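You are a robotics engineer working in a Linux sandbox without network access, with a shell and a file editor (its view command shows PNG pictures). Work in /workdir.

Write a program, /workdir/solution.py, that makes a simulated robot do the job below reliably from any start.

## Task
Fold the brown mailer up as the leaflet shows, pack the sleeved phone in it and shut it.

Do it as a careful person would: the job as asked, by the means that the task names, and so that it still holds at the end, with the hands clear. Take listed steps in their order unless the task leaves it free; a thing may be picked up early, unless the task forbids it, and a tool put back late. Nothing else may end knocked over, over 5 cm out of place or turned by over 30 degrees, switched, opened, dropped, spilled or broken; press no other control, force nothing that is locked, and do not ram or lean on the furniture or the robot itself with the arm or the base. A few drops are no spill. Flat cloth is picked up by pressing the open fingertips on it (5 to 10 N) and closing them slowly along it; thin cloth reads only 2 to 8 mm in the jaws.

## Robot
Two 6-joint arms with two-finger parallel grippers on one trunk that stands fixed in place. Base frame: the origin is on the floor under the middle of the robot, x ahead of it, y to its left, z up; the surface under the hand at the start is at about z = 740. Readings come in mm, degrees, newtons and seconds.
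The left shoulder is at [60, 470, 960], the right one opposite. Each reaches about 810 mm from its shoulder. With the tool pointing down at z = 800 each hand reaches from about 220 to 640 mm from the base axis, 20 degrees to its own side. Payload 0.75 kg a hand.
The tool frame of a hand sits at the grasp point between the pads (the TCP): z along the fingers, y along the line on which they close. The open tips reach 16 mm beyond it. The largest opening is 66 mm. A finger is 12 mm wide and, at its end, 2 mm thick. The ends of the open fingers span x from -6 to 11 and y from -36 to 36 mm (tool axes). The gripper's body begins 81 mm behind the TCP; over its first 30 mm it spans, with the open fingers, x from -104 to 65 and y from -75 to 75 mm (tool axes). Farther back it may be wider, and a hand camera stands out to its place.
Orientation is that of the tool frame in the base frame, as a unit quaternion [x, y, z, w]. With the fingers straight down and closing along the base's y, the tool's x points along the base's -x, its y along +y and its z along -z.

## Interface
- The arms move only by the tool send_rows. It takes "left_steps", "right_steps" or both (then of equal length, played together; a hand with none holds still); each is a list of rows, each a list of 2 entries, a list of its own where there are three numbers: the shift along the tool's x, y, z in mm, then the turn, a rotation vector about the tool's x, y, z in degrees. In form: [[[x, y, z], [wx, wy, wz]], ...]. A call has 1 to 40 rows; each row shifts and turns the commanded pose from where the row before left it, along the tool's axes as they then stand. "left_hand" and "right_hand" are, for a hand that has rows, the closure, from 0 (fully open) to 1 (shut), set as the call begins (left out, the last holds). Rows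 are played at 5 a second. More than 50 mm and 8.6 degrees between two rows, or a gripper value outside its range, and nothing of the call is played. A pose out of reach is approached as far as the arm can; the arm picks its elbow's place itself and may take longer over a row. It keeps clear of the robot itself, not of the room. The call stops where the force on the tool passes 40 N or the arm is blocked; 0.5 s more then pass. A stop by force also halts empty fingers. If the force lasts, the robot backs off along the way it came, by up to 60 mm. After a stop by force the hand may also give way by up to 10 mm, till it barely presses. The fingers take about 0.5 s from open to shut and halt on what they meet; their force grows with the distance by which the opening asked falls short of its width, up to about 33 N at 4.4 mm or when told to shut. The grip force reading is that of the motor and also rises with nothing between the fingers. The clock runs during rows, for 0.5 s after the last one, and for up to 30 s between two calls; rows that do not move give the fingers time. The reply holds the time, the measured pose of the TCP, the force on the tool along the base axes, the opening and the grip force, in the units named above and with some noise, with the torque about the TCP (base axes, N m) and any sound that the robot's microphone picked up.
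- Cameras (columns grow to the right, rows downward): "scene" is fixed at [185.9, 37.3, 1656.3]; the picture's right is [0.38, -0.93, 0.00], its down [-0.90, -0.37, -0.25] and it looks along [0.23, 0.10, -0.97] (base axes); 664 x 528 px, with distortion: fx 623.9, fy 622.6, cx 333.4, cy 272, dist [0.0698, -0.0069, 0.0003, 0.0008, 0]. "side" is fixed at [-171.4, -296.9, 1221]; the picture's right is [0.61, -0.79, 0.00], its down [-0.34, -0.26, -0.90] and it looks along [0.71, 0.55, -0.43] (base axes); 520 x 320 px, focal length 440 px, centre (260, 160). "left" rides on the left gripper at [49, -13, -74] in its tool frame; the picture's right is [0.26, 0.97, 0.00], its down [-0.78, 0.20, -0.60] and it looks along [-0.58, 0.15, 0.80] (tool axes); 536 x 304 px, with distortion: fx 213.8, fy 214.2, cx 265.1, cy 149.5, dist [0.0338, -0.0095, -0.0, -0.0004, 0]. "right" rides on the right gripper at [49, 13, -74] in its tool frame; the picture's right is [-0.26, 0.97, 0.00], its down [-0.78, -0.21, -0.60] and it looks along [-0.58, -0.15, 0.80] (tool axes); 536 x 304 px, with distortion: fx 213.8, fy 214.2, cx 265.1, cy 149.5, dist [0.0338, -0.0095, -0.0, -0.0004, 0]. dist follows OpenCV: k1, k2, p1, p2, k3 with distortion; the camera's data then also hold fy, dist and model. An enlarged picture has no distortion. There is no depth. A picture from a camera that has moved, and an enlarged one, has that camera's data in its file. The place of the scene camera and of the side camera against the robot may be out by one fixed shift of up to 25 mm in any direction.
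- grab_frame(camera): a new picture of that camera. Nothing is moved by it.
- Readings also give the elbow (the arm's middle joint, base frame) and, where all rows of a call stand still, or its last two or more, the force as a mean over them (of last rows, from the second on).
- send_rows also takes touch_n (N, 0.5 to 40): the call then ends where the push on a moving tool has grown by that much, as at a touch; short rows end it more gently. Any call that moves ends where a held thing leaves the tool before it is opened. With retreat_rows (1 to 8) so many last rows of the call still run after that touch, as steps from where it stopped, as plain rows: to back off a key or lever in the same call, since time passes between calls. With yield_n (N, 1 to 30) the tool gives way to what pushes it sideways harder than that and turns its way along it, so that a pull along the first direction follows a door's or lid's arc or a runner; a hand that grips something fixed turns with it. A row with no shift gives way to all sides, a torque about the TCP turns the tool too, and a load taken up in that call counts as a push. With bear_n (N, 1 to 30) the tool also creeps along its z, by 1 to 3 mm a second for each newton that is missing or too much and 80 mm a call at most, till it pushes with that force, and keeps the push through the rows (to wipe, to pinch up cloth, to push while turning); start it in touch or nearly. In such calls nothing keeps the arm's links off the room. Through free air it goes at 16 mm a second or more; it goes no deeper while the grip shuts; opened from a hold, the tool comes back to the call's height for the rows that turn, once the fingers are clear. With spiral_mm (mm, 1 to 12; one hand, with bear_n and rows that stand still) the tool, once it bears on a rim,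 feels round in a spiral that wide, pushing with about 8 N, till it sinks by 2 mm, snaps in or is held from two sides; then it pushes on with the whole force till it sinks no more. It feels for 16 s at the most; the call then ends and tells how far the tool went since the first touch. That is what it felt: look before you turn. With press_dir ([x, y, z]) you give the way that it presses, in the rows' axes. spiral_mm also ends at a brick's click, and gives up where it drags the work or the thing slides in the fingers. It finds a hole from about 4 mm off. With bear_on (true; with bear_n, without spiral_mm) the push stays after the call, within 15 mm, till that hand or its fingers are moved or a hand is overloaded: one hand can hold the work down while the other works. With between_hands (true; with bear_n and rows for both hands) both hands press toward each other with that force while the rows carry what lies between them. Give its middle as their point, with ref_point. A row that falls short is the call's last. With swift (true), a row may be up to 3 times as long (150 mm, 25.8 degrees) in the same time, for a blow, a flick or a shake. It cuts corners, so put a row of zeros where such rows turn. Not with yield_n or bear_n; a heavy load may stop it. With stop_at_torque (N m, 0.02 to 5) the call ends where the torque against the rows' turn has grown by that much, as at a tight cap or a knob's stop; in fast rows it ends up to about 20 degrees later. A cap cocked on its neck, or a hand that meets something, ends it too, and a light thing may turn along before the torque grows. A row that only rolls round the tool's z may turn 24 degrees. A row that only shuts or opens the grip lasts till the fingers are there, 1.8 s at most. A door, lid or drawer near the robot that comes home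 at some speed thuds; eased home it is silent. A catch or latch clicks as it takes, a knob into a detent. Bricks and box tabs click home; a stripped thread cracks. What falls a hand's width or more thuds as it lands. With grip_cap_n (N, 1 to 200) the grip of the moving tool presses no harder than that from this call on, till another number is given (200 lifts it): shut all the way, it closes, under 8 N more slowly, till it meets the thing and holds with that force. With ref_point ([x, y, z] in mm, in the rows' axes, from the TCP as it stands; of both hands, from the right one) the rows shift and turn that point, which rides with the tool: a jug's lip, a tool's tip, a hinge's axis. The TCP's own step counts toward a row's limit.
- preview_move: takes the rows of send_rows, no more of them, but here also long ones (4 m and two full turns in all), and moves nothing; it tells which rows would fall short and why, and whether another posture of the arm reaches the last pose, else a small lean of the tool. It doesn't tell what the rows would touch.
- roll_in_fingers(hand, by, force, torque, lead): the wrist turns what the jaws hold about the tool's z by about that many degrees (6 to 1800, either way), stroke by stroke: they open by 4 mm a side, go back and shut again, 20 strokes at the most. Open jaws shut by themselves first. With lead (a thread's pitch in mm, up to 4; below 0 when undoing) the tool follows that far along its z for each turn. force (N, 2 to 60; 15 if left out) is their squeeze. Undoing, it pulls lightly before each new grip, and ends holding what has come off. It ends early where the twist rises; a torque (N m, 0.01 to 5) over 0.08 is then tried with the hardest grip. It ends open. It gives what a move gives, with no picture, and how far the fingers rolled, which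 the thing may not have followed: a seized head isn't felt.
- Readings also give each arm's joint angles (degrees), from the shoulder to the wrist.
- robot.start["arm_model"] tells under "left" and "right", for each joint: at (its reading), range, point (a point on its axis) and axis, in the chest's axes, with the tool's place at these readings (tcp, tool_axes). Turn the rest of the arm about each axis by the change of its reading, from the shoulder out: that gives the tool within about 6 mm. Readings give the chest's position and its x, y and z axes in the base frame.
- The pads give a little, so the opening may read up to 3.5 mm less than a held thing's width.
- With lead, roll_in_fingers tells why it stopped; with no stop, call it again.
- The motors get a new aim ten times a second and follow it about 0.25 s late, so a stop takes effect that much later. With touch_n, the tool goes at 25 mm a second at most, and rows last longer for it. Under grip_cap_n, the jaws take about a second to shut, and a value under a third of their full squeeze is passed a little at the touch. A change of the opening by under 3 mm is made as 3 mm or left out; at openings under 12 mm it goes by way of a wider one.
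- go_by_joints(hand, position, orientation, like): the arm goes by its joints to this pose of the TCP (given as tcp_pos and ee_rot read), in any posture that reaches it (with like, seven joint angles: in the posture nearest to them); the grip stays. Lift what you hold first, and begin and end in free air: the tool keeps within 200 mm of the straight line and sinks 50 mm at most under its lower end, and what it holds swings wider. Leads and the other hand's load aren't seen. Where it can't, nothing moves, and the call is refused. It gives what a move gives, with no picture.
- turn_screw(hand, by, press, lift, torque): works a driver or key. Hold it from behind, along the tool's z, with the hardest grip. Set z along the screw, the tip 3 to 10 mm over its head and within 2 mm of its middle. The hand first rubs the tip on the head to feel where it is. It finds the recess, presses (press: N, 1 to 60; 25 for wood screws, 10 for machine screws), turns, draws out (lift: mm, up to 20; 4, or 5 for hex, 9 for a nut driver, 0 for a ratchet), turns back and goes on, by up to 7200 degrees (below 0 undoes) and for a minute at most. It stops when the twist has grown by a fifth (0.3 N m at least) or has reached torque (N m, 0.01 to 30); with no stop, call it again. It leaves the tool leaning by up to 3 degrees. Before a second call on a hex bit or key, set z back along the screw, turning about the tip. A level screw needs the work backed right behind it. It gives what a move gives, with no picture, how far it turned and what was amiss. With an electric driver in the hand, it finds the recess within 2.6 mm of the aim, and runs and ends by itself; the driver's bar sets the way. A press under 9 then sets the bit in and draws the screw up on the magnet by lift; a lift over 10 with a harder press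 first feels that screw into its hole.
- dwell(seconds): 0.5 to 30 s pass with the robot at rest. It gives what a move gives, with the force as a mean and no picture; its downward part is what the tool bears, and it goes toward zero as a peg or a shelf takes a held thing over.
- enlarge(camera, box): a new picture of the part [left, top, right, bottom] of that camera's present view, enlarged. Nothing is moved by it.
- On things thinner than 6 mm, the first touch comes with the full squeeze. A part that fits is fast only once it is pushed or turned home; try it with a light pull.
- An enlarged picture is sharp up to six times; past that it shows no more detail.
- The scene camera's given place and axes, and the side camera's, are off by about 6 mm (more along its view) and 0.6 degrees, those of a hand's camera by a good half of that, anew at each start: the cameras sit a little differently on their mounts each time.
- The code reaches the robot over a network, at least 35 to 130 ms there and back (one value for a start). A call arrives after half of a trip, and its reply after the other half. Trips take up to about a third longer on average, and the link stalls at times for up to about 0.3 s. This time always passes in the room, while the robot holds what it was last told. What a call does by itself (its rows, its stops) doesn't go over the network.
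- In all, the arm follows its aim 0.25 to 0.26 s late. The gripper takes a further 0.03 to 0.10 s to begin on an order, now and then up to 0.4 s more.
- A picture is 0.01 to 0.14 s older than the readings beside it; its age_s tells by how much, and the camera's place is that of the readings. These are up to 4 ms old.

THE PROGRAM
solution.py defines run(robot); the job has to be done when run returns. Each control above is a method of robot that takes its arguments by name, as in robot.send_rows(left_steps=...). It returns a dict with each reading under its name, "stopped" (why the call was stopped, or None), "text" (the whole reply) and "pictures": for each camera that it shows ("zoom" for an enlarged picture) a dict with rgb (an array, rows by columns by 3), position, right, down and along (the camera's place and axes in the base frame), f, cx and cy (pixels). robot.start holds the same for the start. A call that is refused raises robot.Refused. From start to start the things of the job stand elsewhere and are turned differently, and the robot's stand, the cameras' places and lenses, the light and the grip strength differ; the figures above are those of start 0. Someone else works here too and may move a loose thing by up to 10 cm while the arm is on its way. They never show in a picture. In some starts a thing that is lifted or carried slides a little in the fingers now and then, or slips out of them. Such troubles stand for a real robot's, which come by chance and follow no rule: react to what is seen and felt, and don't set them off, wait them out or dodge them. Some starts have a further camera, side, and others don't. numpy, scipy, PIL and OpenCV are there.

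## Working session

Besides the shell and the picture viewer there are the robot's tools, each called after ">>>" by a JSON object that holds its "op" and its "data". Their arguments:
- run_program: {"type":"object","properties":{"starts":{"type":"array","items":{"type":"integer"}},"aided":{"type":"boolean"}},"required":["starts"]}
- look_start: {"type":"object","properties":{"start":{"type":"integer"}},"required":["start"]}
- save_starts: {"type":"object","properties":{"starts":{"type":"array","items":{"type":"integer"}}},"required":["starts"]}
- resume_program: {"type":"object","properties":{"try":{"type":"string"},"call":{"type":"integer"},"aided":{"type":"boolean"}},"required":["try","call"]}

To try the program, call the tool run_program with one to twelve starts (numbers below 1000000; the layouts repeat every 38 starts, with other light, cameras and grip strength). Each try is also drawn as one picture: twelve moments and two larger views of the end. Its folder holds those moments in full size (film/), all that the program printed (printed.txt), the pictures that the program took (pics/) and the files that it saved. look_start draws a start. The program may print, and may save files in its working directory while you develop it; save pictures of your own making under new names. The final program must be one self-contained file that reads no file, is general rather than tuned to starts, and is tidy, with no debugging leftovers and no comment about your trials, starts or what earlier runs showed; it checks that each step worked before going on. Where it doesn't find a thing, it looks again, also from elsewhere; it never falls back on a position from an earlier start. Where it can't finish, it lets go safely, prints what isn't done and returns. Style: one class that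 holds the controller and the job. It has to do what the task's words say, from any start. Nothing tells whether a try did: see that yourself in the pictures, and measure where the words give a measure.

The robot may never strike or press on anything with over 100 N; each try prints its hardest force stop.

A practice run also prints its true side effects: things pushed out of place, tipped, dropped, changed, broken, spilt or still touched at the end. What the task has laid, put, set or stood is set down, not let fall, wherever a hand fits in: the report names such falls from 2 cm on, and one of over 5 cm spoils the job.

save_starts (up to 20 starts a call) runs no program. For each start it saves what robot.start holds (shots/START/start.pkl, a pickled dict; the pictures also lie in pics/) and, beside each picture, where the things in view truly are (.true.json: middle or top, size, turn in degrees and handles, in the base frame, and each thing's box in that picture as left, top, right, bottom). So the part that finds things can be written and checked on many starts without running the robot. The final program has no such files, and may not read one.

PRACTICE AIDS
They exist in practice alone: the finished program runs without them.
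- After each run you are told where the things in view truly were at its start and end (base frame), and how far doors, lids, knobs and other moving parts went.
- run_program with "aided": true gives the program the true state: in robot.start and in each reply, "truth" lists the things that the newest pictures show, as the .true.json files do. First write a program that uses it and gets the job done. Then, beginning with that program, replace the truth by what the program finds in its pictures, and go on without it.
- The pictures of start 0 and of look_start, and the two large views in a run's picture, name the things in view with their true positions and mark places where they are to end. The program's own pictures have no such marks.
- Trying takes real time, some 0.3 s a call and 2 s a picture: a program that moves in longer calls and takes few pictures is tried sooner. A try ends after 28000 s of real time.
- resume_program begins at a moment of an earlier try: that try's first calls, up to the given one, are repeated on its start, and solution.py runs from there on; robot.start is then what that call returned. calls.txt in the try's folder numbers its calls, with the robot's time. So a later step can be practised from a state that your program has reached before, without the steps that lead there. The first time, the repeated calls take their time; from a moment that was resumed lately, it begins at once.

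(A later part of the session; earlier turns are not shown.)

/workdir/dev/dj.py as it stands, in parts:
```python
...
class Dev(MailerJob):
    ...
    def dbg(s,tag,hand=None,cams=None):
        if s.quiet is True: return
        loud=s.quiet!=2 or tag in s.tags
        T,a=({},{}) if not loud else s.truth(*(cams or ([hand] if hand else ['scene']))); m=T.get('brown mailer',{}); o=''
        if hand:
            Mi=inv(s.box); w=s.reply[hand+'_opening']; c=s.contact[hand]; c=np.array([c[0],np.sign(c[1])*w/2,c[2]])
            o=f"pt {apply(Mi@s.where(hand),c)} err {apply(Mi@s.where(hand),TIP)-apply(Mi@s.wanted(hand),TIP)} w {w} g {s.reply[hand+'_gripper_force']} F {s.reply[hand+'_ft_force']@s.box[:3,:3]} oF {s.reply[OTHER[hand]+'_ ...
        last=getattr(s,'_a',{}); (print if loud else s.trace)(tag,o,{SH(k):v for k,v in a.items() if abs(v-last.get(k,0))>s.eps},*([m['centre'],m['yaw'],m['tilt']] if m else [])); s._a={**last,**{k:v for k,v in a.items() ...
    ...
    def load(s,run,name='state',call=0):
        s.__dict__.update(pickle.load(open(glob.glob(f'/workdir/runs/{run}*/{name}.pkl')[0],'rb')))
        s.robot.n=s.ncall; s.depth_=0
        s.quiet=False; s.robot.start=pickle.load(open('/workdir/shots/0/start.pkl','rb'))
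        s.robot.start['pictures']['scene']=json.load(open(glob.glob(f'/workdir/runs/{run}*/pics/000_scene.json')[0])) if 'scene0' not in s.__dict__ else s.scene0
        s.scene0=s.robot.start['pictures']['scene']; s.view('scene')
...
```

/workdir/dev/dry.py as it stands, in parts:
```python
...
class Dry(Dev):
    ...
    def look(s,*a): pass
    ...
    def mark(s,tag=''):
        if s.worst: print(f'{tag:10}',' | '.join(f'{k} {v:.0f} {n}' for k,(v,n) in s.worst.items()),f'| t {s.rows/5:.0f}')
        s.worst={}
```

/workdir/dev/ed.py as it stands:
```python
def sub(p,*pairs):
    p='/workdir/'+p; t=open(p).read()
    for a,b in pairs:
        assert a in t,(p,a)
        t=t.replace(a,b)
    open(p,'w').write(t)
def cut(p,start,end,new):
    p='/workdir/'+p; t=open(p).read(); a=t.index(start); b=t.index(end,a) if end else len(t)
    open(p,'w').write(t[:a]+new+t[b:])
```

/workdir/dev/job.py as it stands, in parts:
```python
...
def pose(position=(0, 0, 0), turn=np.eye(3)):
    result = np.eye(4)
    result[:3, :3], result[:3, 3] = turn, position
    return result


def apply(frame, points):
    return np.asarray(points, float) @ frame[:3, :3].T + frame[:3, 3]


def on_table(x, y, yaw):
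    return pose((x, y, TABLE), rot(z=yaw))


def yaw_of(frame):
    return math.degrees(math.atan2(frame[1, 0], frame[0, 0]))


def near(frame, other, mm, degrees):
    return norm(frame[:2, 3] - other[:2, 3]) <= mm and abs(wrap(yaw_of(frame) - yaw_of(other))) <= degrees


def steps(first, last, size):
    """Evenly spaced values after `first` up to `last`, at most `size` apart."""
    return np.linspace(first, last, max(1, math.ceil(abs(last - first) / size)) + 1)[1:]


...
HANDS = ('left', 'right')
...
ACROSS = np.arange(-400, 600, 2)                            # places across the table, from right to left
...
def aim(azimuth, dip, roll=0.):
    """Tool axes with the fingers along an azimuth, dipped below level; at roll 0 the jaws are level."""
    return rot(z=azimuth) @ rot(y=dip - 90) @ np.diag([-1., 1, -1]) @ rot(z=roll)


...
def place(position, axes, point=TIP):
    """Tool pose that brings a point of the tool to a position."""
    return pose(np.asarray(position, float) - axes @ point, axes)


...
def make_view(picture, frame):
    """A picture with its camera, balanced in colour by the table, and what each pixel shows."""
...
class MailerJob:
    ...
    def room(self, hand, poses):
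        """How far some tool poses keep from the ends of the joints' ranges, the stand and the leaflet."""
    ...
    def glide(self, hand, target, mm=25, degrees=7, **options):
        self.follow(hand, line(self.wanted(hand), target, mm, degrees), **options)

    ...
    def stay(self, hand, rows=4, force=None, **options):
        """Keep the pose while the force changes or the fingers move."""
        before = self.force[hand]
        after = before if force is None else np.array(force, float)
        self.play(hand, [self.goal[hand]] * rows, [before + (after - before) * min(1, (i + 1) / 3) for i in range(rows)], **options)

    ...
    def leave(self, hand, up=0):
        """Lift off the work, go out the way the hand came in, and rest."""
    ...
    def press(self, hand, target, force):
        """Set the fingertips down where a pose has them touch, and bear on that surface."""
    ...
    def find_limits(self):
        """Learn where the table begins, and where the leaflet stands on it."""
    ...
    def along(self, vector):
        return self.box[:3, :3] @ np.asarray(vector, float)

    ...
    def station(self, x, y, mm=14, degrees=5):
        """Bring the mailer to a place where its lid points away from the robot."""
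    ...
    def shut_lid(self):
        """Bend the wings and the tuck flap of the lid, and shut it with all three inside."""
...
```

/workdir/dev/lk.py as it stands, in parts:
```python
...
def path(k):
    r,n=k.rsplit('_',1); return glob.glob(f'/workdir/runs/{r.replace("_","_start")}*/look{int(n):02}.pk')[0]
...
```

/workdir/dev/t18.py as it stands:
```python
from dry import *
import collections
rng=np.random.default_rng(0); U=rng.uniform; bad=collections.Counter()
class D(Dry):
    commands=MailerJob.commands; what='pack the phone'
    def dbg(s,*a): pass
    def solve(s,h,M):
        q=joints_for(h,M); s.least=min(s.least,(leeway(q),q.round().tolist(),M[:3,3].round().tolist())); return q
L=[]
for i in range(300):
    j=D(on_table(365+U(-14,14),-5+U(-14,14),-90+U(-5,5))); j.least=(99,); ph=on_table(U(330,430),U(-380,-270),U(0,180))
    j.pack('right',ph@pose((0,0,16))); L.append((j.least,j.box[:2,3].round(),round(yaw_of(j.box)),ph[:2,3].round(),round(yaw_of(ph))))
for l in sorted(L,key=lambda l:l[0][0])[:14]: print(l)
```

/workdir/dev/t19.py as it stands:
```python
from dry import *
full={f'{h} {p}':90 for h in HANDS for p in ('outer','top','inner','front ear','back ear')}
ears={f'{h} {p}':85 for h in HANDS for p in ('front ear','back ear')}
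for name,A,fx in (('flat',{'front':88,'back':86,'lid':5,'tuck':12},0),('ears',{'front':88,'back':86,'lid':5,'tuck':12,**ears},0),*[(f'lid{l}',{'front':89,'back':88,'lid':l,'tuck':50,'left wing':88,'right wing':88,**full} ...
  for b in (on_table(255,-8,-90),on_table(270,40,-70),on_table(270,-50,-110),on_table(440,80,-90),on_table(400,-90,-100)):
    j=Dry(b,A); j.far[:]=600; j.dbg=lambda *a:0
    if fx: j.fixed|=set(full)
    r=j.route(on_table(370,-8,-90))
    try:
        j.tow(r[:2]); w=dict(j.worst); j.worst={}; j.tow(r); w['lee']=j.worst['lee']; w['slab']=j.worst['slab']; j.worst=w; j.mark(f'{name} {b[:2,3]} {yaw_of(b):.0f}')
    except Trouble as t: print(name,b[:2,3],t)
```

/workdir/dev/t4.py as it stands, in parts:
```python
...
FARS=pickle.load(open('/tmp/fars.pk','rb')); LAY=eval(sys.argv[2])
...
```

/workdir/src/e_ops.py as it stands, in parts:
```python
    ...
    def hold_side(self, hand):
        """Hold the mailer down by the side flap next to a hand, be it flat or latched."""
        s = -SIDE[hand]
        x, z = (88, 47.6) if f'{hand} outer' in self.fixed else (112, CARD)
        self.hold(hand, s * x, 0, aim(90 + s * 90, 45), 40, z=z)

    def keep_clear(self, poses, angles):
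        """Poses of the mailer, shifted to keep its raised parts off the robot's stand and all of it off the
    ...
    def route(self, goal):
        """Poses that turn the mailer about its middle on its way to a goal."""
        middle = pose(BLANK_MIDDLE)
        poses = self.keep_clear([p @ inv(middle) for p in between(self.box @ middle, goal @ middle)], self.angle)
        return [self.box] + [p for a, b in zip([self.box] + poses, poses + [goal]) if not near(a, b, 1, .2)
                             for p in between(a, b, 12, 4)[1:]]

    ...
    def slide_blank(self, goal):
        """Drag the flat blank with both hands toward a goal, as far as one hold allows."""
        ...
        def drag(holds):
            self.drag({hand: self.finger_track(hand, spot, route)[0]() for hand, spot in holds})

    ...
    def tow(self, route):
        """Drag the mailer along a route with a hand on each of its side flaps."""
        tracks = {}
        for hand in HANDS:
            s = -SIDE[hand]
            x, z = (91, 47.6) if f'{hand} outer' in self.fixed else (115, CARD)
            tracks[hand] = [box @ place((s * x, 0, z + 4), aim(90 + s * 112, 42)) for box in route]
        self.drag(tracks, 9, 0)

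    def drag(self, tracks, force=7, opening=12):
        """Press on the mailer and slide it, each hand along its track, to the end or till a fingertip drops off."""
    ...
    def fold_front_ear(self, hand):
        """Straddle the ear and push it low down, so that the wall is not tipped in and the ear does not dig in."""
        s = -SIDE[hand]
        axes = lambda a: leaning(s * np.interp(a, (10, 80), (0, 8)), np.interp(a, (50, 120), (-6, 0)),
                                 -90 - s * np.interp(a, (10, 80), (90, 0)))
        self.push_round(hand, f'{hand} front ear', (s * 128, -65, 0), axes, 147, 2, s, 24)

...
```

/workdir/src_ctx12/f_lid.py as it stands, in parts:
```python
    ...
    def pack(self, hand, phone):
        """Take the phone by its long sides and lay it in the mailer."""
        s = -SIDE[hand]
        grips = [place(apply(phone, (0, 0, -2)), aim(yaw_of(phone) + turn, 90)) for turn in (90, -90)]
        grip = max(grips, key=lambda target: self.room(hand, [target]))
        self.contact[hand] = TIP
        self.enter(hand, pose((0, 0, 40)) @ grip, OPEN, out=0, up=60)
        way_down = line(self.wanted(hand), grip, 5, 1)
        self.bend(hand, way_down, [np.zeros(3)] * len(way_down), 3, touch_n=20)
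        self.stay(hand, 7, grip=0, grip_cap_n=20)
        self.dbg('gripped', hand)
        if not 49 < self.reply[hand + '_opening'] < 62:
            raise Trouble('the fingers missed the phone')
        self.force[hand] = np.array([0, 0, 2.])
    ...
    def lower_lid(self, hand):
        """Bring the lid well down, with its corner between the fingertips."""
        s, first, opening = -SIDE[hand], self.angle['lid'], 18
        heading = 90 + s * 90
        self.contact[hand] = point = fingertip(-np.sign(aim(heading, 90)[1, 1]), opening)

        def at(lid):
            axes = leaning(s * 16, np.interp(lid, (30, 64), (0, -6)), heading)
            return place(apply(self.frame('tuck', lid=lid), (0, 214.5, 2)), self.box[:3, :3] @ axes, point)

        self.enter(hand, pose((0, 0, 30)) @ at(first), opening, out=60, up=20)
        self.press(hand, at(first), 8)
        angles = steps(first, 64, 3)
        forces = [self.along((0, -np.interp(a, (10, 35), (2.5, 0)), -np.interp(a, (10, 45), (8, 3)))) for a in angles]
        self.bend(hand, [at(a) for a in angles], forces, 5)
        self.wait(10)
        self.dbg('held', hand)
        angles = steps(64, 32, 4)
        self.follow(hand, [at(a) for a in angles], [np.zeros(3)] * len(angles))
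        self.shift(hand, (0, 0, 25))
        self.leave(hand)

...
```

```bash
cd /workdir/dev; python3 - <<'E'
from ed import *
sub('src/e_ops.py',("""            x, z = (91, 47.6) if f'{hand} outer' in self.fixed else (115, CARD)
            tracks[hand] = [box @ place((s * x, 0, z + 4), aim(90 + s * 112, 42)) for box in route]
""","""            spot = (s * 88, -6, 52) if f'{hand} outer' in self.fixed else (s * 112, -6, 7)
            tracks[hand] = [place(apply(box, spot), aim(s * 112, 44)) for box in route]
"""))
sub('src/f_lid.py',("""        grips = [place(apply(phone, (0, 0, -2)), aim(yaw_of(phone) + turn, 90)) for turn in (90, -90)]
        grip = max(grips, key=lambda target: self.room(hand, [target]))
""","""        grip = place(apply(phone, (0, 0, -2)), aim(s * ((s * yaw_of(phone) + 90) % 180), 90))
"""))
E
python3 t18.py | head -3; python3 t19.py | grep -E "^(flat|lid35)"; python3 t4.py 60 [33,33,19,13] x | grep -v " t [0-9]*$"
cat > t3.py <<'E'
"""dry run of prepare for the layouts"""
from dry import *
import sys
S=pickle.load(open('/tmp/scenes.pk','rb')); FARS=pickle.load(open('/tmp/fars.pk','rb'))
for i in eval(sys.argv[1]):
    p,fr,B=S[i]; v=make_view(p,fr); j=Dry(B); j.every=4; j.view=lambda n:v; j.dbg=lambda *a:0; j.note=lambda *a:0; j.find_limits()
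    if i in FARS: j.edge,j.far=FARS[i]
    goal,=j.keep_clear([on_table(345,18,0)],{'front':90}); L=[]; drag=j.drag; ft=j.finger_track; rt=[0]
    def f2(h,spot,route): rt[0]=route; return ft(h,spot,route)
    def d2(tracks): drag(tracks); j.box=rt[0][-1]; L.append((len(tracks),int(j.box[0,3]),int(j.box[1,3]),round(yaw_of(j.box))))
    j.drag=d2; j.finger_track=f2
    try:
        for k in range(10):
            if near(j.box,goal,12,4): break
            j.slide_blank(goal)
        else: print('TOO MANY')
    except Trouble as t: print('FAIL',t)
    j.worst={k:v for k,v in j.worst.items() if k in('slab','lee','hands','leaf')}; j.mark(f'{i} e{j.edge} {B[:2,3].round()} {round(yaw_of(B))} {L}')
E
(python3 t3.py "range(0,38,2)" > /tmp/a.txt & python3 t3.py "range(1,38,2)" > /tmp/b.txt; wait); cat /tmp/a.txt /tmp/b.txt
```

```text
((np.float64(16.25580739633105), [61.0, 55.0, 58.0, -13.0, 63.0, -19.0], [377.0, 12.0, 776.0]), array([379.,   8.]), -95, array([ 338., -305.]), 39)
((np.float64(16.422930486705056), [61.0, 55.0, 58.0, -13.0, 63.0, -19.0], [376.0, 12.0, 776.0]), array([377.,   8.]), -95, array([ 416., -272.]), 172)
((np.float64(16.984530643244256), [61.0, 54.0, 59.0, -13.0, 61.0, -22.0], [377.0, 10.0, 776.0]), array([379.,   7.]), -92, array([ 411., -370.]), 164)
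flat [255.  -8.] -90 fing 14 l:Lbe | body 14 l:Lwing | tab 23 l: | slab 27 r: | leaf 275 l: | lee 24 l:j3 | hands 99 l: | t 51
flat [270.  40.] -70 fing 0 l:Lbe | body 0 l:Lwing | tab 23 l: | slab 5 l: | leaf 221 r: | lee 18 l:j6 | hands 99 l: | t 52
flat [270. -50.] -110 fing 0 r:Rbe | body 0 r:Rwing | tab 23 l: | slab 5 r: | leaf 221 l: | lee 16 r:j6 | hands 99 l: | t 51
flat [440.  80.] -90 fing 21 l:Lbe | body 7 l:Lwing | tab 23 r: | slab 122 l: | leaf 98 l: | lee 15 r:j2 | hands 99 l: | t 54
flat [400. -90.] -100 fing 13 r:Rbe | body 0 r:Rwing | tab 23 l: | slab 122 l: | leaf 118 l: | lee 16 l:j2 | hands 99 l: | t 52
lid35 [255.  -8.] -90 fing 1 l:Lwing | body 30 l: | tab 68 l: | slab 42 l: | leaf 301 l: | lee 24 l:j3 | hands 99 l: | t 49
lid35 [270.  40.] -70 fing 0 l:Lwing | body 30 l: | tab 68 l: | slab 28 l: | leaf 259 r: | lee 24 l:j3 | hands 99 l: | t 50
lid35 [270. -50.] -110 fing 0 r:Rwing | body 30 l: | tab 68 l: | slab 28 r: | leaf 259 l: | lee 24 l:j3 | hands 99 l: | t 49
lid35 [440.  80.] -90 fing 0 l:Lwing | body 30 l: | tab 68 l: | slab 122 l: | leaf 124 l: | lee 18 r:j2 | hands 99 l: | t 53
lid35 [400. -90.] -100 fing 0 r:Rwing | body 30 l: | tab 68 r: | slab 122 l: | leaf 148 l: | lee 20 l:j2 | hands 99 l: | t 50
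0 e180 [398. 208.] -38 [(2, 345, 18, 0)] slab 53 l: | leaf 160 l: | lee 6 r:j5 | hands 99 l: | t 35
2 e192 [366.  69.] -28 [(2, 345, 18, 0)] slab 77 l: | leaf 160 l: | lee 11 l:j5 | hands 99 l: | t 27
4 e180 [408. 108.] 33 [(2, 345, 18, 0)] slab 73 r: | leaf 172 l: | lee 9 l:j5 | hands 99 l: | t 28
6 e200 [427. 267.] -113 [(2, 359, 92, -39), (2, 345, 18, 0)] slab 47 l: | leaf 137 l: | lee 12 l:j5 | hands 99 l: | t 65
8 e180 [362. 251.] -60 [(2, 345, 18, 0)] slab 108 l: | leaf 56 l: | lee 8 r:j2 | hands 99 l: | t 37
10 e180 [381. 214.] 151 [(2, 394, 110, 77), (2, 347, 20, 3)] slab 25 r: | leaf 115 l: | lee 5 l:j5 | hands 89 l: | t 72
12 e176 [338. 155.] -116 [(2, 327, 55, -42), (2, 345, 18, 0)] slab 41 r: | leaf 96 l: | lee 10 l:j5 | hands 99 l: | t 65
14 e188 [387. 201.] 13 [(2, 345, 18, 0)] slab 44 r: | leaf 179 r: | lee 5 l:j5 | hands 99 l: | t 33
16 e272 [486.  93.] 40 [(2, 345, 18, 0)] slab 65 r: | leaf 238 r: | lee 5 r:j5 | hands 99 l: | t 31
18 e160 [442. 180.] 156 [(2, 431, 100, 86), (2, 359, 24, 12), (2, 345, 18, 0)] slab 29 l: | leaf 117 r: | lee 6 l:j5 | hands 99 l: | t 95
20 e216 [401. 108.] -128 [(2, 348, 46, -56), (2, 345, 18, 0)] slab 30 l: | leaf 106 l: | lee 11 r:j2 | hands 99 l: | t 69
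22 e192 [396. 115.] 8 [(2, 345, 18, 0)] slab 78 r: | leaf 182 l: | lee 9 l:j5 | hands 99 l: | t 29
24 e224 [408.  93.] -67 [(2, 345, 18, 0)] slab 104 l: | leaf 55 l: | lee 8 l:j2 | hands 99 l: | t 35
26 e188 [388.  97.] 25 [(2, 345, 18, 0)] slab 73 r: | leaf 220 r: | lee 6 l:j5 | hands 99 l: | t 27
28 e196 [325. 264.] -98 [(2, 332, 69, -24), (2, 345, 18, 0)] slab 76 r: | leaf 53 l: | lee 9 r:j2 | hands 99 l: | t 62
30 e220 [432. 129.] -49 [(2, 345, 18, 0)] slab 110 l: | leaf 27 l: | lee 13 r:j2 | hands 99 l: | t 34
32 e188 [352.  42.] -25 [(2, 345, 18, 0)] slab 104 l: | leaf 71 l: | lee 13 l:j5 | hands 99 l: | t 27
34 e192 [385.  18.] 48 [(2, 345, 18, 0)] slab 44 l: | leaf 148 l: | lee 12 l:j5 | hands 99 l: | t 31
36 e180 [328. 244.] 37 [(2, 335, 153, 23), (2, 345, 18, 0)] slab 64 r: | leaf 97 l: | lee 5 l:j5 | hands 96 l: | t 58
1 e176 [375. 265.] 7 [(2, 369, 218, 6), (2, 352, 79, 2), (2, 345, 18, 0)] slab 64 r: | leaf 171 l: | lee 5 l:j5 | hands 99 l: | t 80
3 e224 [461. 198.] -8 [(2, 440, 165, -7), (2, 345, 18, 0)] slab 43 r: | leaf 225 l: | lee 6 r:j2 | hands 99 l: | t 58
5 e188 [273. 240.] -84 [(2, 335, 38, -9), (2, 345, 18, 0)] slab 39 r: | leaf 72 l: | lee 11 r:j2 | hands 99 l: | t 59
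7 e272 [423. 119.] -81 [(2, 349, 22, -6), (2, 345, 18, 0)] slab 70 l: | leaf 81 l: | lee 7 l:j2 | hands 99 l: | t 60
9 e276 [490. 187.] -11 [(2, 464, 157, -9), (2, 379, 58, -3), (2, 345, 18, 0)] slab 89 r: | leaf 206 l: | lee 6 r:j5 | hands 99 l: | t 80
11 e192 [364. 196.] 172 [(2, 394, 119, 98), (2, 364, 34, 24), (2, 345, 18, 0)] slab 25 r: | leaf 53 l: | lee 8 l:j5 | hands 98 l: | t 98
13 e184 [407. 204.] 3 [(2, 364, 77, 1), (2, 345, 18, 0)] slab 82 r: | leaf 146 l: | lee 7 r:j2 | hands 99 l: | t 56
15 e180 [343. 193.] 180 [(2, 384, 127, 108), (2, 367, 41, 33), (2, 345, 18, 0)] slab 32 l: | leaf 70 l: | lee 5 l:j5 | hands 99 l: | t 98
17 e164 [391.  66.] -2 [(2, 345, 18, 0)] slab 103 l: | leaf 173 r: | lee 13 l:j5 | hands 99 l: | t 26
19 e184 [296. 212.] -69 [(2, 317, 30, 0)] slab 50 l: | leaf 53 r: | lee 9 l:j5 | hands 99 l: | t 35
21 e232 [402.  65.] -109 [(2, 351, 22, -35), (2, 345, 18, 0)] slab 36 l: | leaf 122 l: | lee 10 l:j5 | hands 99 l: | t 64
23 e228 [498. 254.] 36 [(2, 470, 209, 29), (2, 424, 137, 18), (2, 345, 18, 0)] slab 50 r: | leaf 232 r: | lee 6 r:j5 | hands 99 l: | t 81
25 e224 [374.  25.] -91 [(2, 345, 12, -18), (2, 345, 18, 0)] slab 95 l: | leaf 121 l: | lee 10 l:j2 | hands 99 l: | t 62
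27 e188 [321.  95.] -106 [(2, 327, 31, -32), (2, 345, 18, 0)] slab 53 r: | leaf 102 l: | lee 11 l:j5 | hands 99 l: | t 63
29 e220 [450.  69.] 2 [(2, 345, 18, 0)] slab 122 l: | leaf 114 l: | lee 7 r:j2 | hands 99 l: | t 30
31 e176 [351.  90.] 14 [(2, 345, 18, 0)] slab 114 l: | leaf 184 r: | lee 11 l:j5 | hands 91 l: | t 27
33 e180 [281. 197.] -108 [(2, 283, 156, -58), (2, 317, 130, 0)] slab 34 r: | leaf 85 r: | lee 7 l:j5 | hands 65 l: | t 65
35 e176 [371. 166.] -74 [(2, 345, 18, 0)] slab 73 l: | leaf 29 l: | lee 10 l:j5 | hands 99 l: | t 36
37 e172 [362. 266.] -83 [(2, 344, 41, -9), (2, 345, 18, 0)] slab 72 l: | leaf 86 r: | lee 12 l:j5 | hands 99 l: | t 59
```

```bash
cd /workdir/dev; python3 - <<'E'
from ed import *
sub('src/e_ops.py',("""            tracks[hand] = [place(apply(box, spot), aim(s * 112, 44)) for box in route]
""","""            tracks[hand] = max(([box @ place(spot, aim(90 + s * turn, 44)) for box in route] for turn in (90, 110, 130)),
                               key=lambda track: min(4, self.room(hand, track)))
"""),("-90 - s * np.interp(a, (10, 80), (90, 0)))","-90 - s * np.interp(a, (-90, -40, 10, 80), (150, 90, 90, 0)))"))
sub('dev/dj.py',("        s.robot.n=s.ncall; s.depth_=0\n","        s.robot.n=s.ncall; s.depth_=0\n        if np.ndim(s.far)==0: s.far=np.full(len(ACROSS),s.far)\n"))
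E
python3 t19.py | grep -E "^(flat|lid35)"; python3 - <<'E'
import sys; sys.path.insert(0,'/workdir/dev')
from dry import *
for h in HANDS:
  for a in (-20,-40,-60):
    j=Dry(on_table(355,15,-90),{'front':88,'back':86,'lid':5,f'{h} front ear':a}); j.dbg=lambda *a:0; j.skip=(f'{h} front ear',); j.fold_front_ear(h); j.mark(f'{h} {a}')
E
cat > /workdir/solution.py <<'E'
import sys; sys.path.insert(0,'/workdir/dev')
from dj import *
def run(robot):
    j=Dev(robot); j.load('097_start71','fold_the_left_back_ear'); j.quiet=2; j.tags=('dragged','held')
    j.look('left front ear')
    j.hold_side('right'); j.fold_front_ear('left'); j.leave('right',10); j.look('left front ear')
    g=on_table(300,60,-80); j.tow(j.route(g)); j.box=g; j.look()
    g=on_table(365,0,-90); j.tow(j.route(g)); j.box=g; j.look()
E
```

```text
flat [255.  -8.] -90 fing 16 l:Lbe | body 16 l:Lwing | tab 23 l: | slab 24 l: | leaf 277 l: | lee 24 r:j6 | hands 99 l: | t 49
flat [270.  40.] -70 fing 1 l:Lbe | body 0 l:Lwing | tab 23 r: | slab 3 l: | leaf 222 r: | lee 17 l:j6 | hands 99 l: | t 51
flat [270. -50.] -110 fing 1 r:Rbe | body 0 r:Rwing | tab 23 l: | slab 3 r: | leaf 222 l: | lee 15 r:j6 | hands 99 l: | t 50
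flat [440.  80.] -90 fing 21 l:Lfe | body 30 l: | tab 23 r: | slab 119 r: | leaf 124 r: | lee 23 r:j2 | hands 99 l: | t 52
flat [400. -90.] -100 fing 24 l:Lfe | body 30 l: | tab 23 r: | slab 113 r: | leaf 131 l: | lee 21 l:j2 | hands 99 l: | t 49
lid35 [255.  -8.] -90 fing 1 l:Lwing | body 30 l: | tab 68 r: | slab 39 r: | leaf 303 r: | lee 24 l:j3 | hands 99 l: | t 48
lid35 [270.  40.] -70 fing 0 l:Lwing | body 30 l: | tab 68 l: | slab 24 l: | leaf 262 r: | lee 24 l:j3 | hands 99 l: | t 49
lid35 [270. -50.] -110 fing 0 r:Rwing | body 30 l: | tab 68 l: | slab 24 r: | leaf 262 l: | lee 24 l:j5 | hands 99 l: | t 48
lid35 [440.  80.] -90 fing 0 l:Lwing | body 30 l: | tab 68 l: | slab 119 r: | leaf 150 l: | lee 24 l:j5 | hands 99 l: | t 51
lid35 [400. -90.] -100 fing 0 r:Rwing | body 30 l: | tab 68 l: | slab 119 r: | leaf 161 l: | lee 24 l:j5 | hands 99 l: | t 48
left -20   fing 10 l:front | body 12 l:lid | tab 99 l: | slab 32 l: | leaf 181 l: | lee 24 l:j3 | hands 99 l: | t 29
left -40   fing 9 l:front | body 12 l:lid | tab 97 l: | slab 21 l: | leaf 181 l: | lee 24 l:j3 | hands 99 l: | t 29
left -60   fing 9 l:front | body 12 l:lid | tab 95 l: | slab 20 l: | leaf 181 l: | lee 24 l:j3 | hands 99 l: | t 30
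right -20  fing 10 r:front | body 12 r:lid | tab 99 r: | slab 32 r: | leaf 181 r: | lee 24 r:j3 | hands 99 r: | t 29
right -40  fing 9 r:front | body 12 r:lid | tab 97 r: | slab 21 r: | leaf 181 r: | lee 24 r:j3 | hands 99 r: | t 29
right -60  fing 9 r:front | body 12 r:lid | tab 95 r: | slab 20 r: | leaf 181 r: | lee 24 r:j3 | hands 99 r: | t 30
```

>>> {"op": "resume_program", "data": {"try": "097_start71", "call": 488, "aided": true}}

```text
start 71: the program ran to its end; ended at 1060 s after 90 calls; force stops 0; side effects: rb tray was pushed out of place; picture: runs/099_start71/film.png
truly, at the start (base frame, mm): brown mailer middle [281.0, 197.0, 741.0], turned -108.0 degrees; sleeved phone middle [332.0, -110.0, 756.0], turned 85.0 degrees; brown mailer inside top [285.0, 196.0, 743.0], turned -108.0 degrees; blue parts tray middle [332.0, -110.0, 745.0], turned 85.0 degrees; brown mailer right lid wing middle [397.0, 56.0, 741.0], turned to 0.0 degrees (shut 90.0, open 0.0); brown mailer right back ear middle [317.0, 66.0, 741.0], turned to 0.0 degrees (shut 90.0, open 0.0); brown mailer left inner wall middle [334.0, 356.0, 741.0], turned to 0.0 degrees (shut 90.0, open 0.0); brown mailer right inner wall middle [229.0, 38.0, 741.0], turned to 0.0 degrees (shut 90.0, open 0.0); brown mailer left wall top middle [326.0, 332.0, 741.0], turned to 0.0 degrees (shut 90.0, open 0.0); brown mailer right wall top middle [237.0, 62.0, 741.0], turned to 0.0 degrees (shut 90.0, open 0.0); brown mailer left back ear middle [388.0, 281.0, 741.0], turned to 0.0 degrees (shut 90.0, open 0.0); brown mailer right outer wall middle [245.0, 87.0, 741.0], turned to 0.0 degrees (shut 90.0, open 0.0); brown mailer left outer wall middle [318.0, 307.0, 741.0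], turned to 0.0 degrees (shut 90.0, open 0.0); brown mailer left lid wing middle [458.0, 242.0, 741.0], turned to 0.0 degrees (shut 90.0, open 0.0); brown mailer lid middle [425.0, 150.0, 741.0], turned to -0.0 degrees (shut 90.0, open 0.0); brown mailer left front ear middle [245.0, 328.0, 741.0], turned to -0.0 degrees (shut 90.0, open 0.0)
truly, at the end (base frame, mm): brown mailer middle [367.0, 6.0, 742.0], turned -89.0 degrees; sleeved phone middle [368.0, -293.0, 756.0], turned 85.0 degrees; brown mailer inside top [371.0, 6.0, 743.0], turned -89.0 degrees; blue parts tray middle [368.0, -294.0, 745.0], turned 85.0 degrees; brown mailer left inner wall middle [365.0, 173.0, 742.0], turned to 0.1 degrees (shut 90.0, open 0.0); brown mailer right inner wall middle [370.0, -162.0, 742.0], turned to 0.1 degrees (shut 90.0, open 0.0); brown mailer left wall top middle [365.0, 148.0, 742.0], turned to 0.2 degrees (shut 90.0, open 0.0); brown mailer left front ear middle [332.0, 97.0, 766.0], turned to 86.0 degrees (shut 90.0, open 0.0); brown mailer right wall top middle [370.0, -136.0, 742.0], turned to 0.5 degrees (shut 90.0, open 0.0); brown mailer left lid wing middle [440.0, 105.0, 839.0], turned to 0.2 degrees (shut 90.0, open 0.0); brown mailer right front ear middle [335.0, -87.0, 766.0], turned to 85.0 degrees (shut 90.0, open 0.0); brown mailer left outer wall middle [365.0, 122.0, 742.0], turned to 0.0 degrees (shut 90.0, open 0.0); brown mailer right lid wing middle [443.0, -91.0, 839.0], turned to 0.3 degrees (shut 90.0, open 0.0); brown mailer right outer wall middle [369.0, -110.0, 742.0], turned to -0.0 degrees (shut 90.0, open 0.0); brown mailer left back ear middle [402.0, 97.0, 767.0], turned to 88.1 degrees (shut 90.0, open 0.0); brown mailer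 right back ear middle [405.0, -87.0, 767.0], turned to 81.5 degrees (shut 90.0, open 0.0)
truly, parts that move: brown mailer right lid wing turns from 90 (shut) to 0 (open) degrees: 0 at the start, 0 to 0.4 on the way, 0.3 at the end; brown mailer right back ear turns from 90 (shut) to 0 (open) degrees: 0 at the start, -21.1 to 147.6 on the way, 81.5 at the end; brown mailer left inner wall turns from 90 (shut) to 0 (open) degrees: 0 at the start, 0 to 0.1 on the way, 0.1 at the end; brown mailer right inner wall turns from 90 (shut) to 0 (open) degrees: 0 at the start, 0 to 0.1 on the way, 0.1 at the end; brown mailer left wall top turns from 90 (shut) to 0 (open) degrees: 0 at the start, 0 to 0.4 on the way, 0.2 at the end; brown mailer right wall top turns from 90 (shut) to 0 (open) degrees: 0 at the start, 0 to 0.5 on the way, 0.5 at the end; brown mailer left back ear turns from 90 (shut) to 0 (open) degrees: 0 at the start, -21.1 to 148.4 on the way, 88.1 at the end; brown mailer right outer wall turns from 90 (shut) to 0 (open) degrees: 0 at the start, -0.1 to 0.8 on the way, -0 at the end
LOOK11 0.96 [346.  15.] -89.9 e[1.2 1.1] 0.1 Lfe -59/-60
held pt [-61.7 -28.2  15.6] err [ 1.1 -1.7 -0.9] w 23.6 g 0.3 F [-3.7 -1.3  1. ] oF [ 4.6 -3.3 19.8] {'Lfe': 144.8, 'Rfe': 85.0, 'Rbe': 81.7, 'front': 82.5, 'Lbe': 88.3, 'back': 79.1} [352.0, 15.0, 742.0] -90.0 0
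LOOK12 0.96 [347.  16.] -90.0 e[1.3 0.9] 0.3 Lfe 87/86
dragged pt [-154.5  -74.7    7.1] err [-1.7 -2.4  0. ] w 0.0 g 18.1 F [3.2 5.5 4.2] oF [ 9.2 -0.5 16.3] {'Rfe': 105.9, 'Lfe': 86.1} [337.0, 42.0, 742.0] -81.0 0
dragged pt [ 66.3 -34.    5.5] err [-1.5 -0.6 -0. ] w 0.0 g 19.0 F [ 9.2 -0.5 16.3] oF [3.2 5.5 4.2] {} [337.0, 42.0, 742.0] -81.0 0
LOOK13 0.96 [329.  48.] -82.0 e[0.8 0.6] 0.2 
dragged pt [-60.2  41.9   7.3] err [-1.   3.5  0.2] w 0.0 g 19.9 F [-6.1 -6.7 13.9] oF [-4.7  2.9  4.9] {'Rfe': 85.0} [367.0, 7.0, 741.0] -89.0 0
dragged pt [167.4  10.    6. ] err [4.8 2.8 0. ] w 0.0 g 17.7 F [-4.7  2.9  4.9] oF [-6.1 -6.7 13.9] {} [367.0, 7.0, 741.0] -89.0 0
LOOK14 0.94 [361.   6.] -89.3 e[0.9 1. ] 0.1
```

```bash
cd /workdir/runs; grep -n -A22 "STEP bend the tuck flap 0" 097_start73/out.txt | cut -c1-200; awk '/STEP lower the lid 0/{f=1} f{print; n++} n>14{exit}' 097_start73/trace.txt | cut -c1-170; for d in 097_start7[245] 092_start53; do echo $d; grep -B1 -A2 "STEP lower the lid" $d/out.txt | cut -c1-150;  awk '/STEP lower the lid 0/{f=1} f{print; n++} n>6{exit}' $d/trace.txt | cut -c1-170; done
```

```text
75:STEP bend the tuck flap 0
76-STEP move the mailer 0
77-LOOK25 0.98 [370. -11.] -89.9 e[0.5 0.5] 0.2 Ltop 90/80 Linner 90/99 Rwing 88/96
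78-LOOK26 0.98 [373.  -9.] -89.2 e[0.6 0.3] 0.4 lid 1 tuck 49 Ltop 90/80 Linner 90/99 Rwing 87/96
79-STEP lower the lid 0
80-LOOK27 0.96 [258.   2.] -99.1 e[1.1 0.2] -0.0 lid 5 Ltop 90/80 Linner 90/99 Rwing 86/96
81-lower the lid: once more
82-STEP lower the lid 1
83-STEP move the mailer 0
84-SHORT ["left hand out of reach, approached as far as the arm can: row 1 (row 1: the arm would meet the robot's body; short by 8.0 mm and 0.0 degrees)"]
85-move the mailer: left hand out of reach, approached as far as the arm can
86-LOOK28 0.94 [258.   2.] -99.1 e[1.3 0.3] 0.4 Ltop 90/80 Linner 90/99 Rwing 86/96
87-move the mailer: once more
88-STEP move the mailer 1
89-SHORT ["left hand out of reach, approached as far as the arm can: row 1 (row 1: the arm would meet the robot's body; short by 5.0 mm and 0.0 degrees)"]
90-move the mailer: left hand out of reach, approached as far as the arm can
91-LOOK29 0.94 [259.   1.] -99.2 e[1.3 0.6] 0.3 Ltop 90/80 Linner 90/99 Rwing 85/96
92-move the mailer: once more
93-STEP move the mailer 2
94-SHORT ["left hand out of reach, approached as far as the arm can: row 1 (row 1: the arm would meet the robot's body; short by 7.0 mm and 0.0 degrees)"]
95-move the mailer: left hand out of reach, approached as far as the arm can
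96-LOOK30 0.93 [259.   1.] -99.2 e[1.7 0.5] 0.3 Ltop 90/80 Linner 90/99 Rwing 85/96
97-move the mailer: once more
909 STEP lower the lid 0
918 bend pt [  4.3  10.8 139.3] err [  4.3  -3.6 -11.8] w 18.1 g 0.0 F [-8.3  9.4  0.5] oF [-0.8 -0.8  0.2] {}
919 bend pt [  0.2  -8.5 140.2] err [ 3.2 -0.4 -6. ] w 18.5 g 0.1 F [-7.8  7.6  2.2] oF [-0.3 -0.7  0. ] {}
920 bend pt [ -1.4 -25.4 129. ] err [ 1.8  1.  -1.1] w 18.1 g 0.0 F [-7.   6.7  2.2] oF [ 0.2 -0.5  0.1] {}
921 bend pt [  0.4 -41.1 104.1] err [ 2.6  0.4 -4.4] w 18.1 g 0.1 F [-7.9  5.5 -0.8] oF [ 0.2 -0.1 -0.1] {}
922 bend pt [  0.1 -52.7  87.5] err [ 2.6 -1.  -2.2] w 18.5 g 0.0 F [-0.9  3.2  4.1] oF [-0.1 -0.8  0.1] {}
923 held pt [  0.6 -54.4  84.3] err [ 3.1 -2.8 -5.3] w 18.5 g 0.0 F [0.3 1.  3. ] oF [ 0.1 -0.7 -0.4] {}
934 STEP lower the lid 1
934 STEP move the mailer 0
945 STEP move the mailer 1
956 STEP move the mailer 2
967 STEP move the mailer 3
978 STEP move the mailer 4
989 STEP move the mailer 5
1003 STEP lower the lid 2
097_start72
LOOK26 0.98 [370.  -7.] -88.0 e[ 1.  -0.2] 0.1 lid -0 tuck 52
STEP lower the lid 0
LOOK27 0.99 [373.  -8.] -88.4 e[0.9 0.8] 0.0 lid 39
STEP shut the lid 0
896 STEP lower the lid 0
903 bend pt [ -0.3   6.5 146.2] err [-0.4 -7.7 -4.5] w 17.8 g 0.0 F [-10.4   7.6   4.8] oF [ 0.6 -0.1 -0.1] {}
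904 bend pt [  1.4  -9.  138.9] err [ 1.2 -3.7 -1.6] w 17.8 g 0.1 F [-7.6  7.3  3. ] oF [-0.8 -1.5  0.3] {}
905 bend pt [  0.8 -24.9 126. ] err [ 1.6 -1.3  1.3] w 18.0 g 0.7 F [-4.6  4.2  3.3] oF [ 0.3 -0.4  0.3] {}
906 bend pt [ -0.4 -41.7 103.4] err [ 0.9 -2.2 -1.2] w 18.0 g 0.1 F [-6.   3.9  2.2] oF [-0.2  0.1 -0.2] {}
907 bend pt [ -0.2 -52.4  83.1] err [ 0.7 -3.1 -2.2] w 18.0 g 0.2 F [-2.2  1.3  5.5] oF [-0.4 -0.6 -0.5] {}
908 held pt [  1.1 -53.3  79.4] err [ 2.1 -4.  -5.9] w 18.0 g 0.3 F [ 0.9 -1.1  3.4] oF [-0.2 -0.6 -0.4] {}
097_start74
LOOK26 0.99 [382. -11.] -91.2 e[-0.2 -0.1] 0.2 lid 0 tuck 44/49 Linner 90/85
STEP lower the lid 0
LOOK27 0.99 [384. -11.] -90.4 e[-0.2 -0.3] 0.4 lid 38 tuck 48/50 Linner 90/85
STEP shut the lid 0
934 STEP lower the lid 0
941 bend pt [ -0.2   6.3 148.7] err [-0.3 -8.  -3.3] w 18.4 g 0.6 F [-8.9  7.1  6.3] oF [-1.2 -0.9  0.1] {}
942 bend pt [ -0.   -9.1 140.5] err [-0.3 -3.9 -0.6] w 18.4 g 0.1 F [-8.3  5.4  4.8] oF [ 0.  -1.   1.2] {}
943 bend pt [ -0.2 -27.7 124.9] err [-0.4 -4.  -0.3] w 18.4 g 0.8 F [-8.4  4.2  3.6] oF [ 0.5 -1.2  0.3] {}
944 bend pt [  0.2 -41.4 104.8] err [-0.1 -3.5 -2. ] w 18.4 g 0.7 F [-8.4  3.6  0.6] oF [ 0.3 -1.1  0. ] {}
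945 bend pt [  1.  -51.5  85.4] err [ 0.8 -3.  -2.2] w 18.4 g 0.5 F [-3.7  1.6  2.8] oF [0.9 0.  0.5] {}
946 held pt [  2.2 -52.4  82.5] err [ 2.  -4.  -5.1] w 18.2 g 0.1 F [-0.4 -0.   3.2] oF [ 0.5 -1.   0.7] {}
097_start75
LOOK26 0.98 [379.  -7.] -88.9 e[ 0.3 -0.1] 0.2 lid 0 tuck 45 Ltop 90/81 Linner 90/98 Rinner 90/84
STEP lower the lid 0
LOOK27 0.99 [379.  -9.] -89.3 e[0.7 0.9] 0.2 lid 38 tuck 49/52 Ltop 90/81 Linner 90/98 Rinner 90/84
STEP shut the lid 0
929 STEP lower the lid 0
936 bend pt [ -0.4   6.1 145.9] err [-0.5 -6.5 -5.5] w 18.4 g 0.0 F [-8.3  7.   4.5] oF [-0.5 -1.  -1.4] {}
937 bend pt [  2.  -10.8 139.1] err [ 1.7 -3.  -2.7] w 18.4 g 0.1 F [-9.7  7.   2.5] oF [-0.6 -0.8  0.1] {}
938 bend pt [  1.2 -27.3 125.3] err [ 2.3 -1.4 -0.9] w 18.5 g 0.7 F [-5.5  4.9  2.9] oF [0.5 0.1 0.3] {}
939 bend pt [ -1.4 -42.3 107.6] err [ 0.5 -0.9  0.8] w 18.9 g 1.4 F [-7.   4.4  3.3] oF [-0.2 -0.7  0. ] {}
940 bend pt [ -0.8 -53.9  82.6] err [ 0.2 -2.2 -2.1] w 18.4 g 0.1 F [-3.6  1.4  4.7] oF [-0.2  0.3  0. ] {}
941 held pt [  0.5 -55.2  79.8] err [ 1.5 -3.4 -5. ] w 18.5 g 0.7 F [-0.9  0.4  2.3] oF [-0.5 -0.7 -0.1] {}
092_start53
LOOK29 0.97 [372.  -9.] -89.2 e[-0.3 -0.3] 0.2 lid -1 tuck 48/53 Ltop 90/82 Linner 90/96
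STEP lower the lid 0
LOOK30 0.99 [360.  -8.] -89.5 e[-0.4 -0.4] 0.2 lid 40 Ltop 90/82 Linner 90/96
STEP shut the lid 0
1018 STEP lower the lid 0
1026 bend pt [  3.8  11.  141.5] err [  3.8  -4.3 -10.2] w 17.9 g 0.1 F [-7.8  7.2  0.8] oF [-0.1 -1.1 -0.3] {}
1027 bend pt [  2.   -6.1 140.3] err [ 4.7  1.  -5.3] w 17.9 g 0.1 F [-5.5  7.3  1.7] oF [ 0.4 -1.1  1. ] {}
1028 bend pt [ -0.5 -28.  126.9] err [ 3.6 -0.5 -2.6] w 17.9 g 0.0 F [-7.4  4.9  3.2] oF [ 0.2 -0.5  0.6] {}
1029 bend pt [ -2.2 -45.  107.6] err [ 1.6 -3.4 -1.5] w 18.5 g 0.5 F [-5.8  2.6  2.5] oF [-0.4 -0.5  0.1] {}
1030 bend pt [ -1.6 -54.3  82.4] err [ 0.6 -4.7 -4.7] w 18.5 g 0.6 F [-2.8 -0.4  4.1] oF [-0.2 -0.2  0.1] {}
1031 held pt [ -0.2 -54.6  80. ] err [ 2.  -5.2 -7.2] w 18.1 g 0.0 F [-0.1  0.   1.8] oF [ 0.1 -0.6 -0.3] {}
```

```bash
cd /workdir/dev; python3 - <<'E'
from ed import *
sub('src/f_lid.py',("""        self.press(hand, at(first), 8)
        angles = steps(first, 64, 3)
        forces = [self.along((0, -np.interp(a, (10, 35), (2.5, 0)), -np.interp(a, (10, 45), (8, 3)))) for a in angles]
""","""        angles = steps(first, 64, 3)
        forces = [self.along((0, -np.interp(a, (10, 35), (2.5, 0)), -np.interp(a, (10, 45), (8, 3)))) for a in angles]
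        self.glide(hand, pose((0, 0, -1)) @ at(first), 4)
        self.stay(hand, force=forces[0])
        self.dbg('bend', hand)
"""))
E
cat > /workdir/solution.py <<'E'
import sys; sys.path.insert(0,'/workdir/dev')
from dj import *
def run(robot):
    j=Dev(robot); j.load('097_start73','bend_the_tuck_flap'); j.quiet=2; j.tags=('bend','held')
    j.lower_lid('right'); j.look('lid')
    j.tags=('dragged',)
    g=on_table(262,0,-99); j.tow(j.route(g)); j.box=g; j.look()
    j.station(366,-8,14,6)
    j.tags=(); j.shut_lid()
E
```

```text
(no output)
```

>>> {"op": "resume_program", "data": {"try": "097_start73", "call": 909, "aided": true}}

```text
start 73: the program ran to its end; ended at 2028 s after 127 calls; force stops 0; side effects: rb tray was pushed out of place; picture: runs/100_start73/film.png
truly, at the start (base frame, mm): brown mailer middle [371.0, 166.0, 741.0], turned -74.0 degrees; sleeved phone middle [424.0, -122.0, 756.0], turned 87.0 degrees; brown mailer inside top [375.0, 167.0, 743.0], turned -74.0 degrees; brown mailer left back ear middle [411.0, 296.0, 741.0], turned to 0.0 degrees (shut 90.0, open 0.0); brown mailer left outer wall middle [338.0, 278.0, 741.0], turned to 0.0 degrees (shut 90.0, open 0.0); brown mailer left wall top middle [331.0, 302.0, 741.0], turned to 0.0 degrees (shut 90.0, open 0.0); brown mailer back wall middle [445.0, 188.0, 741.0], turned to -0.0 degrees (shut 90.0, open 0.0); brown mailer left inner wall middle [324.0, 327.0, 741.0], turned to 0.0 degrees (shut 90.0, open 0.0); brown mailer left lid wing middle [491.0, 303.0, 741.0], turned to 0.0 degrees (shut 90.0, open 0.0); brown mailer left front ear middle [267.0, 254.0, 741.0], turned to -0.0 degrees (shut 90.0, open 0.0); brown mailer right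 front ear middle [330.0, 37.0, 741.0], turned to -0.0 degrees (shut 90.0, open 0.0); brown mailer right inner wall middle [418.0, 6.0, 741.0], turned to 0.0 degrees (shut 90.0, open 0.0); brown mailer lid middle [516.0, 209.0, 741.0], turned to -0.0 degrees (shut 90.0, open 0.0); blue parts tray middle [424.0, -122.0, 745.0], turned 87.0 degrees; brown mailer right wall top middle [411.0, 30.0, 741.0], turned to 0.0 degrees (shut 90.0, open 0.0); brown mailer front wall middle [298.0, 145.0, 741.0], turned to 0.0 degrees (shut 90.0, open 0.0)
truly, at the end (base frame, mm): brown mailer middle [350.0, -9.0, 741.0], turned -95.0 degrees; sleeved phone middle [358.0, -8.0, 755.0], turned 175.0 degrees; brown mailer inside top [354.0, -9.0, 743.0], turned -95.0 degrees; blue parts tray middle [392.0, -297.0, 745.0], turned 86.0 degrees; brown mailer right wall top middle [343.0, -99.0, 786.0], turned to 93.4 degrees (shut 90.0, open 0.0); brown mailer right front ear middle [312.0, -96.0, 763.0], turned to 89.4 degrees (shut 90.0, open 0.0); brown mailer right outer wall middle [343.0, -102.0, 764.0], turned to 89.4 degrees (shut 90.0, open 0.0); brown mailer left wall top middle [357.0, 81.0, 787.0], turned to 80.8 degrees (shut 90.0, open 0.0); brown mailer left front ear middle [326.0, 83.0, 763.0], turned to 89.4 degrees (shut 90.0, open 0.0); brown mailer right inner wall middle [343.0, -95.0, 764.0], turned to 85.7 degrees (shut 90.0, open 0.0); brown mailer right lid wing middle [343.0, -89.0, 768.0], turned to 95.8 degrees (shut 90.0, open 0.0); brown mailer left outer wall middle [358.0, 84.0, 764.0], turned to 89.4 degrees (shut 90.0, open 0.0); brown mailer right back ear middle [373.0, -101.0, 762.0], turned to 89.5 degrees (shut 90.0, open 0.0); brown mailer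 left inner wall middle [357.0, 77.0, 766.0], turned to 98.1 degrees (shut 90.0, open 0.0); brown mailer left lid wing middle [356.0, 73.0, 768.0], turned to 91.1 degrees (shut 90.0, open 0.0); brown mailer left back ear middle [388.0, 79.0, 762.0], turned to 89.5 degrees (shut 90.0, open 0.0)
truly, parts that move: brown mailer left back ear turns from 90 (shut) to 0 (open) degrees: 0 at the start, -26.2 to 148.3 on the way, 89.5 at the end; brown mailer left outer wall turns from 90 (shut) to 0 (open) degrees: 0 at the start, -0.2 to 90.6 on the way, 89.4 at the end; brown mailer left wall top turns from 90 (shut) to 0 (open) degrees: 0 at the start, -0.4 to 99.1 on the way, 80.8 at the end; brown mailer back wall turns from 90 (shut) to 0 (open) degrees: -0 at the start, -0.1 to 147.2 on the way, 91.5 at the end; brown mailer left inner wall turns from 90 (shut) to 0 (open) degrees: 0 at the start, 0 to 110.4 on the way, 98.1 at the end; brown mailer left lid wing turns from 90 (shut) to 0 (open) degrees: 0 at the start, 0 to 160.3 on the way, 91.1 at the end; brown mailer left front ear turns from 90 (shut) to 0 (open) degrees: -0 at the start, -30.1 to 154.6 on the way, 89.4 at the end; brown mailer right front ear turns from 90 (shut) to 0 (open) degrees: -0 at the start, -30.1 to 153.2 on the way, 89.4 at the end
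bend pt [ -1.2  35.1 153.4] err [-1.3 -6.1 -3. ] w 18.9 g 0.5 F [-0.5  1.5 12.3] oF [ 0.3 -0.1  1.2] {'tuck': 78.4, 'lid': 5.8, 'Rwing': 95.9, 'Lwing': 91.2, 'front': 89.7} [370.0, -14.0, 741.0] -89.0 0
bend pt [ -0.8   7.2 146.8] err [-0.9 -6.9 -4.3] w 18.5 g 0.1 F [-9.1  6.5  4. ] oF [-1.  -0.5  0.5] {'tuck': 67.2, 'lid': 18.6, 'back': 91.7} [370.0, -15.0, 741.0] -90.0 0
bend pt [  0.6  -8.7 138.5] err [-0.  -2.9 -2.4] w 18.5 g 0.1 F [-8.1  6.5  4.5] oF [ 0.3 -0.3  0.7] {'tuck': 64.2, 'lid': 28.1} [369.0, -16.0, 741.0] -90.0 0
bend pt [  0.8 -25.2 125.2] err [ 0.6 -0.9 -0.7] w 18.9 g 0.9 F [-6.6  5.4  2.8] oF [ 0.2 -0.  -0.1] {'tuck': 62.2, 'lid': 39.1} [369.0, -16.0, 741.0] -90.0 0
bend pt [  1.1 -41.3 105.6] err [ 1.5 -1.7 -1.5] w 18.5 g 0.3 F [-5.8  3.7  1.1] oF [-0.5 -0.6  0.7] {'tuck': 59.6, 'lid': 52.7} [369.0, -16.0, 741.0] -90.0 0
bend pt [  1.1 -51.8  83.3] err [ 2.2 -2.3 -3.9] w 18.5 g 0.2 F [-0.2  0.3  4.2] oF [-0.1 -0.5 -0.3] {'lid': 65.8} [370.0, -16.0, 741.0] -90.0 0
held pt [  1.4 -53.2  81.1] err [ 2.5 -3.6 -6.2] w 18.5 g 0.1 F [ 0.7 -0.9  2.6] oF [-0.7 -0.5  1. ] {'tuck': 57.4, 'lid': 67.0} [370.0, -16.0, 741.0] -90.0 0
LOOK27 0.99 [374. -11.] -89.4 e[0.8 0.7] 0.2 lid 37 Ltop 90/80 Linner 90/99 Rwing 87/96
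dragged pt [-94.9 -53.2  50.1] err [-2.  -8.  -2.9] w 0.0 g 21.2 F [1.9 4.5 1.2] oF [-3.   8.7  2.9] {'Rwing': 115.2, 'lid': 40.3} [320.0, -14.0, 741.0] -93.0 0
dragged pt [ 82.4 -61.6  50. ] err [-0.2 -4.7 -0.2] w 0.0 g 24.2 F [-3.   8.7  2.9] oF [1.9 4.5 1.2] {} [320.0, -14.0, 741.0] -93.0 0
LOOK28 0.98 [323.  -8.] -92.6 e[0.3 0.6] 0.3 Ltop 90/81 Linner 90/98 Rwing 87/96
STEP move the mailer 0
dragged pt [-91.9  35.7  52.9] err [-1.9  2.3  0.1] w 0.0 g 23.3 F [-2.  -7.9 11.9] oF [ 3.7 -4.8  9.6] {'Rwing': 95.9, 'lid': 37.2} [356.0, -11.0, 741.0] -96.0 0
dragged pt [91.6 47.8 48.5] err [ 5.7  6.3 -2.4] w 0.0 g 24.2 F [ 3.7 -4.8  9.6] oF [-2.  -7.9 11.9] {} [356.0, -11.0, 741.0] -96.0 0
LOOK29 0.98 [359.  -4.] -95.7 e[0.6 1.1] 0.3 Ltop 90/81 Linner 90/98 Rwing 87/96
LOOK30 0.98 [359.  -4.] -95.7 e[0.7 1.1] 0.3 lid 36 tuck 51/52 Ltop 90/81 Linner 90/98 Rwing 86/96
STEP shut the lid 0
LOOK31 0.96 [356.  -3.] -94.4 e[-0.5  1.7] 0.3 lid 38/40 Ltop 90/81 Linner 90/98 Rwing 86/96
STOP stopped in row 3 (right hand): the held thing left the tool; the comma
LOOK32 0.99 [354.  -4.] -94.2 e[0.1 0.3] 0.3 lid 90 tuck 85 Ltop 90/81 Linner 90/98 Rwing 86/96
```

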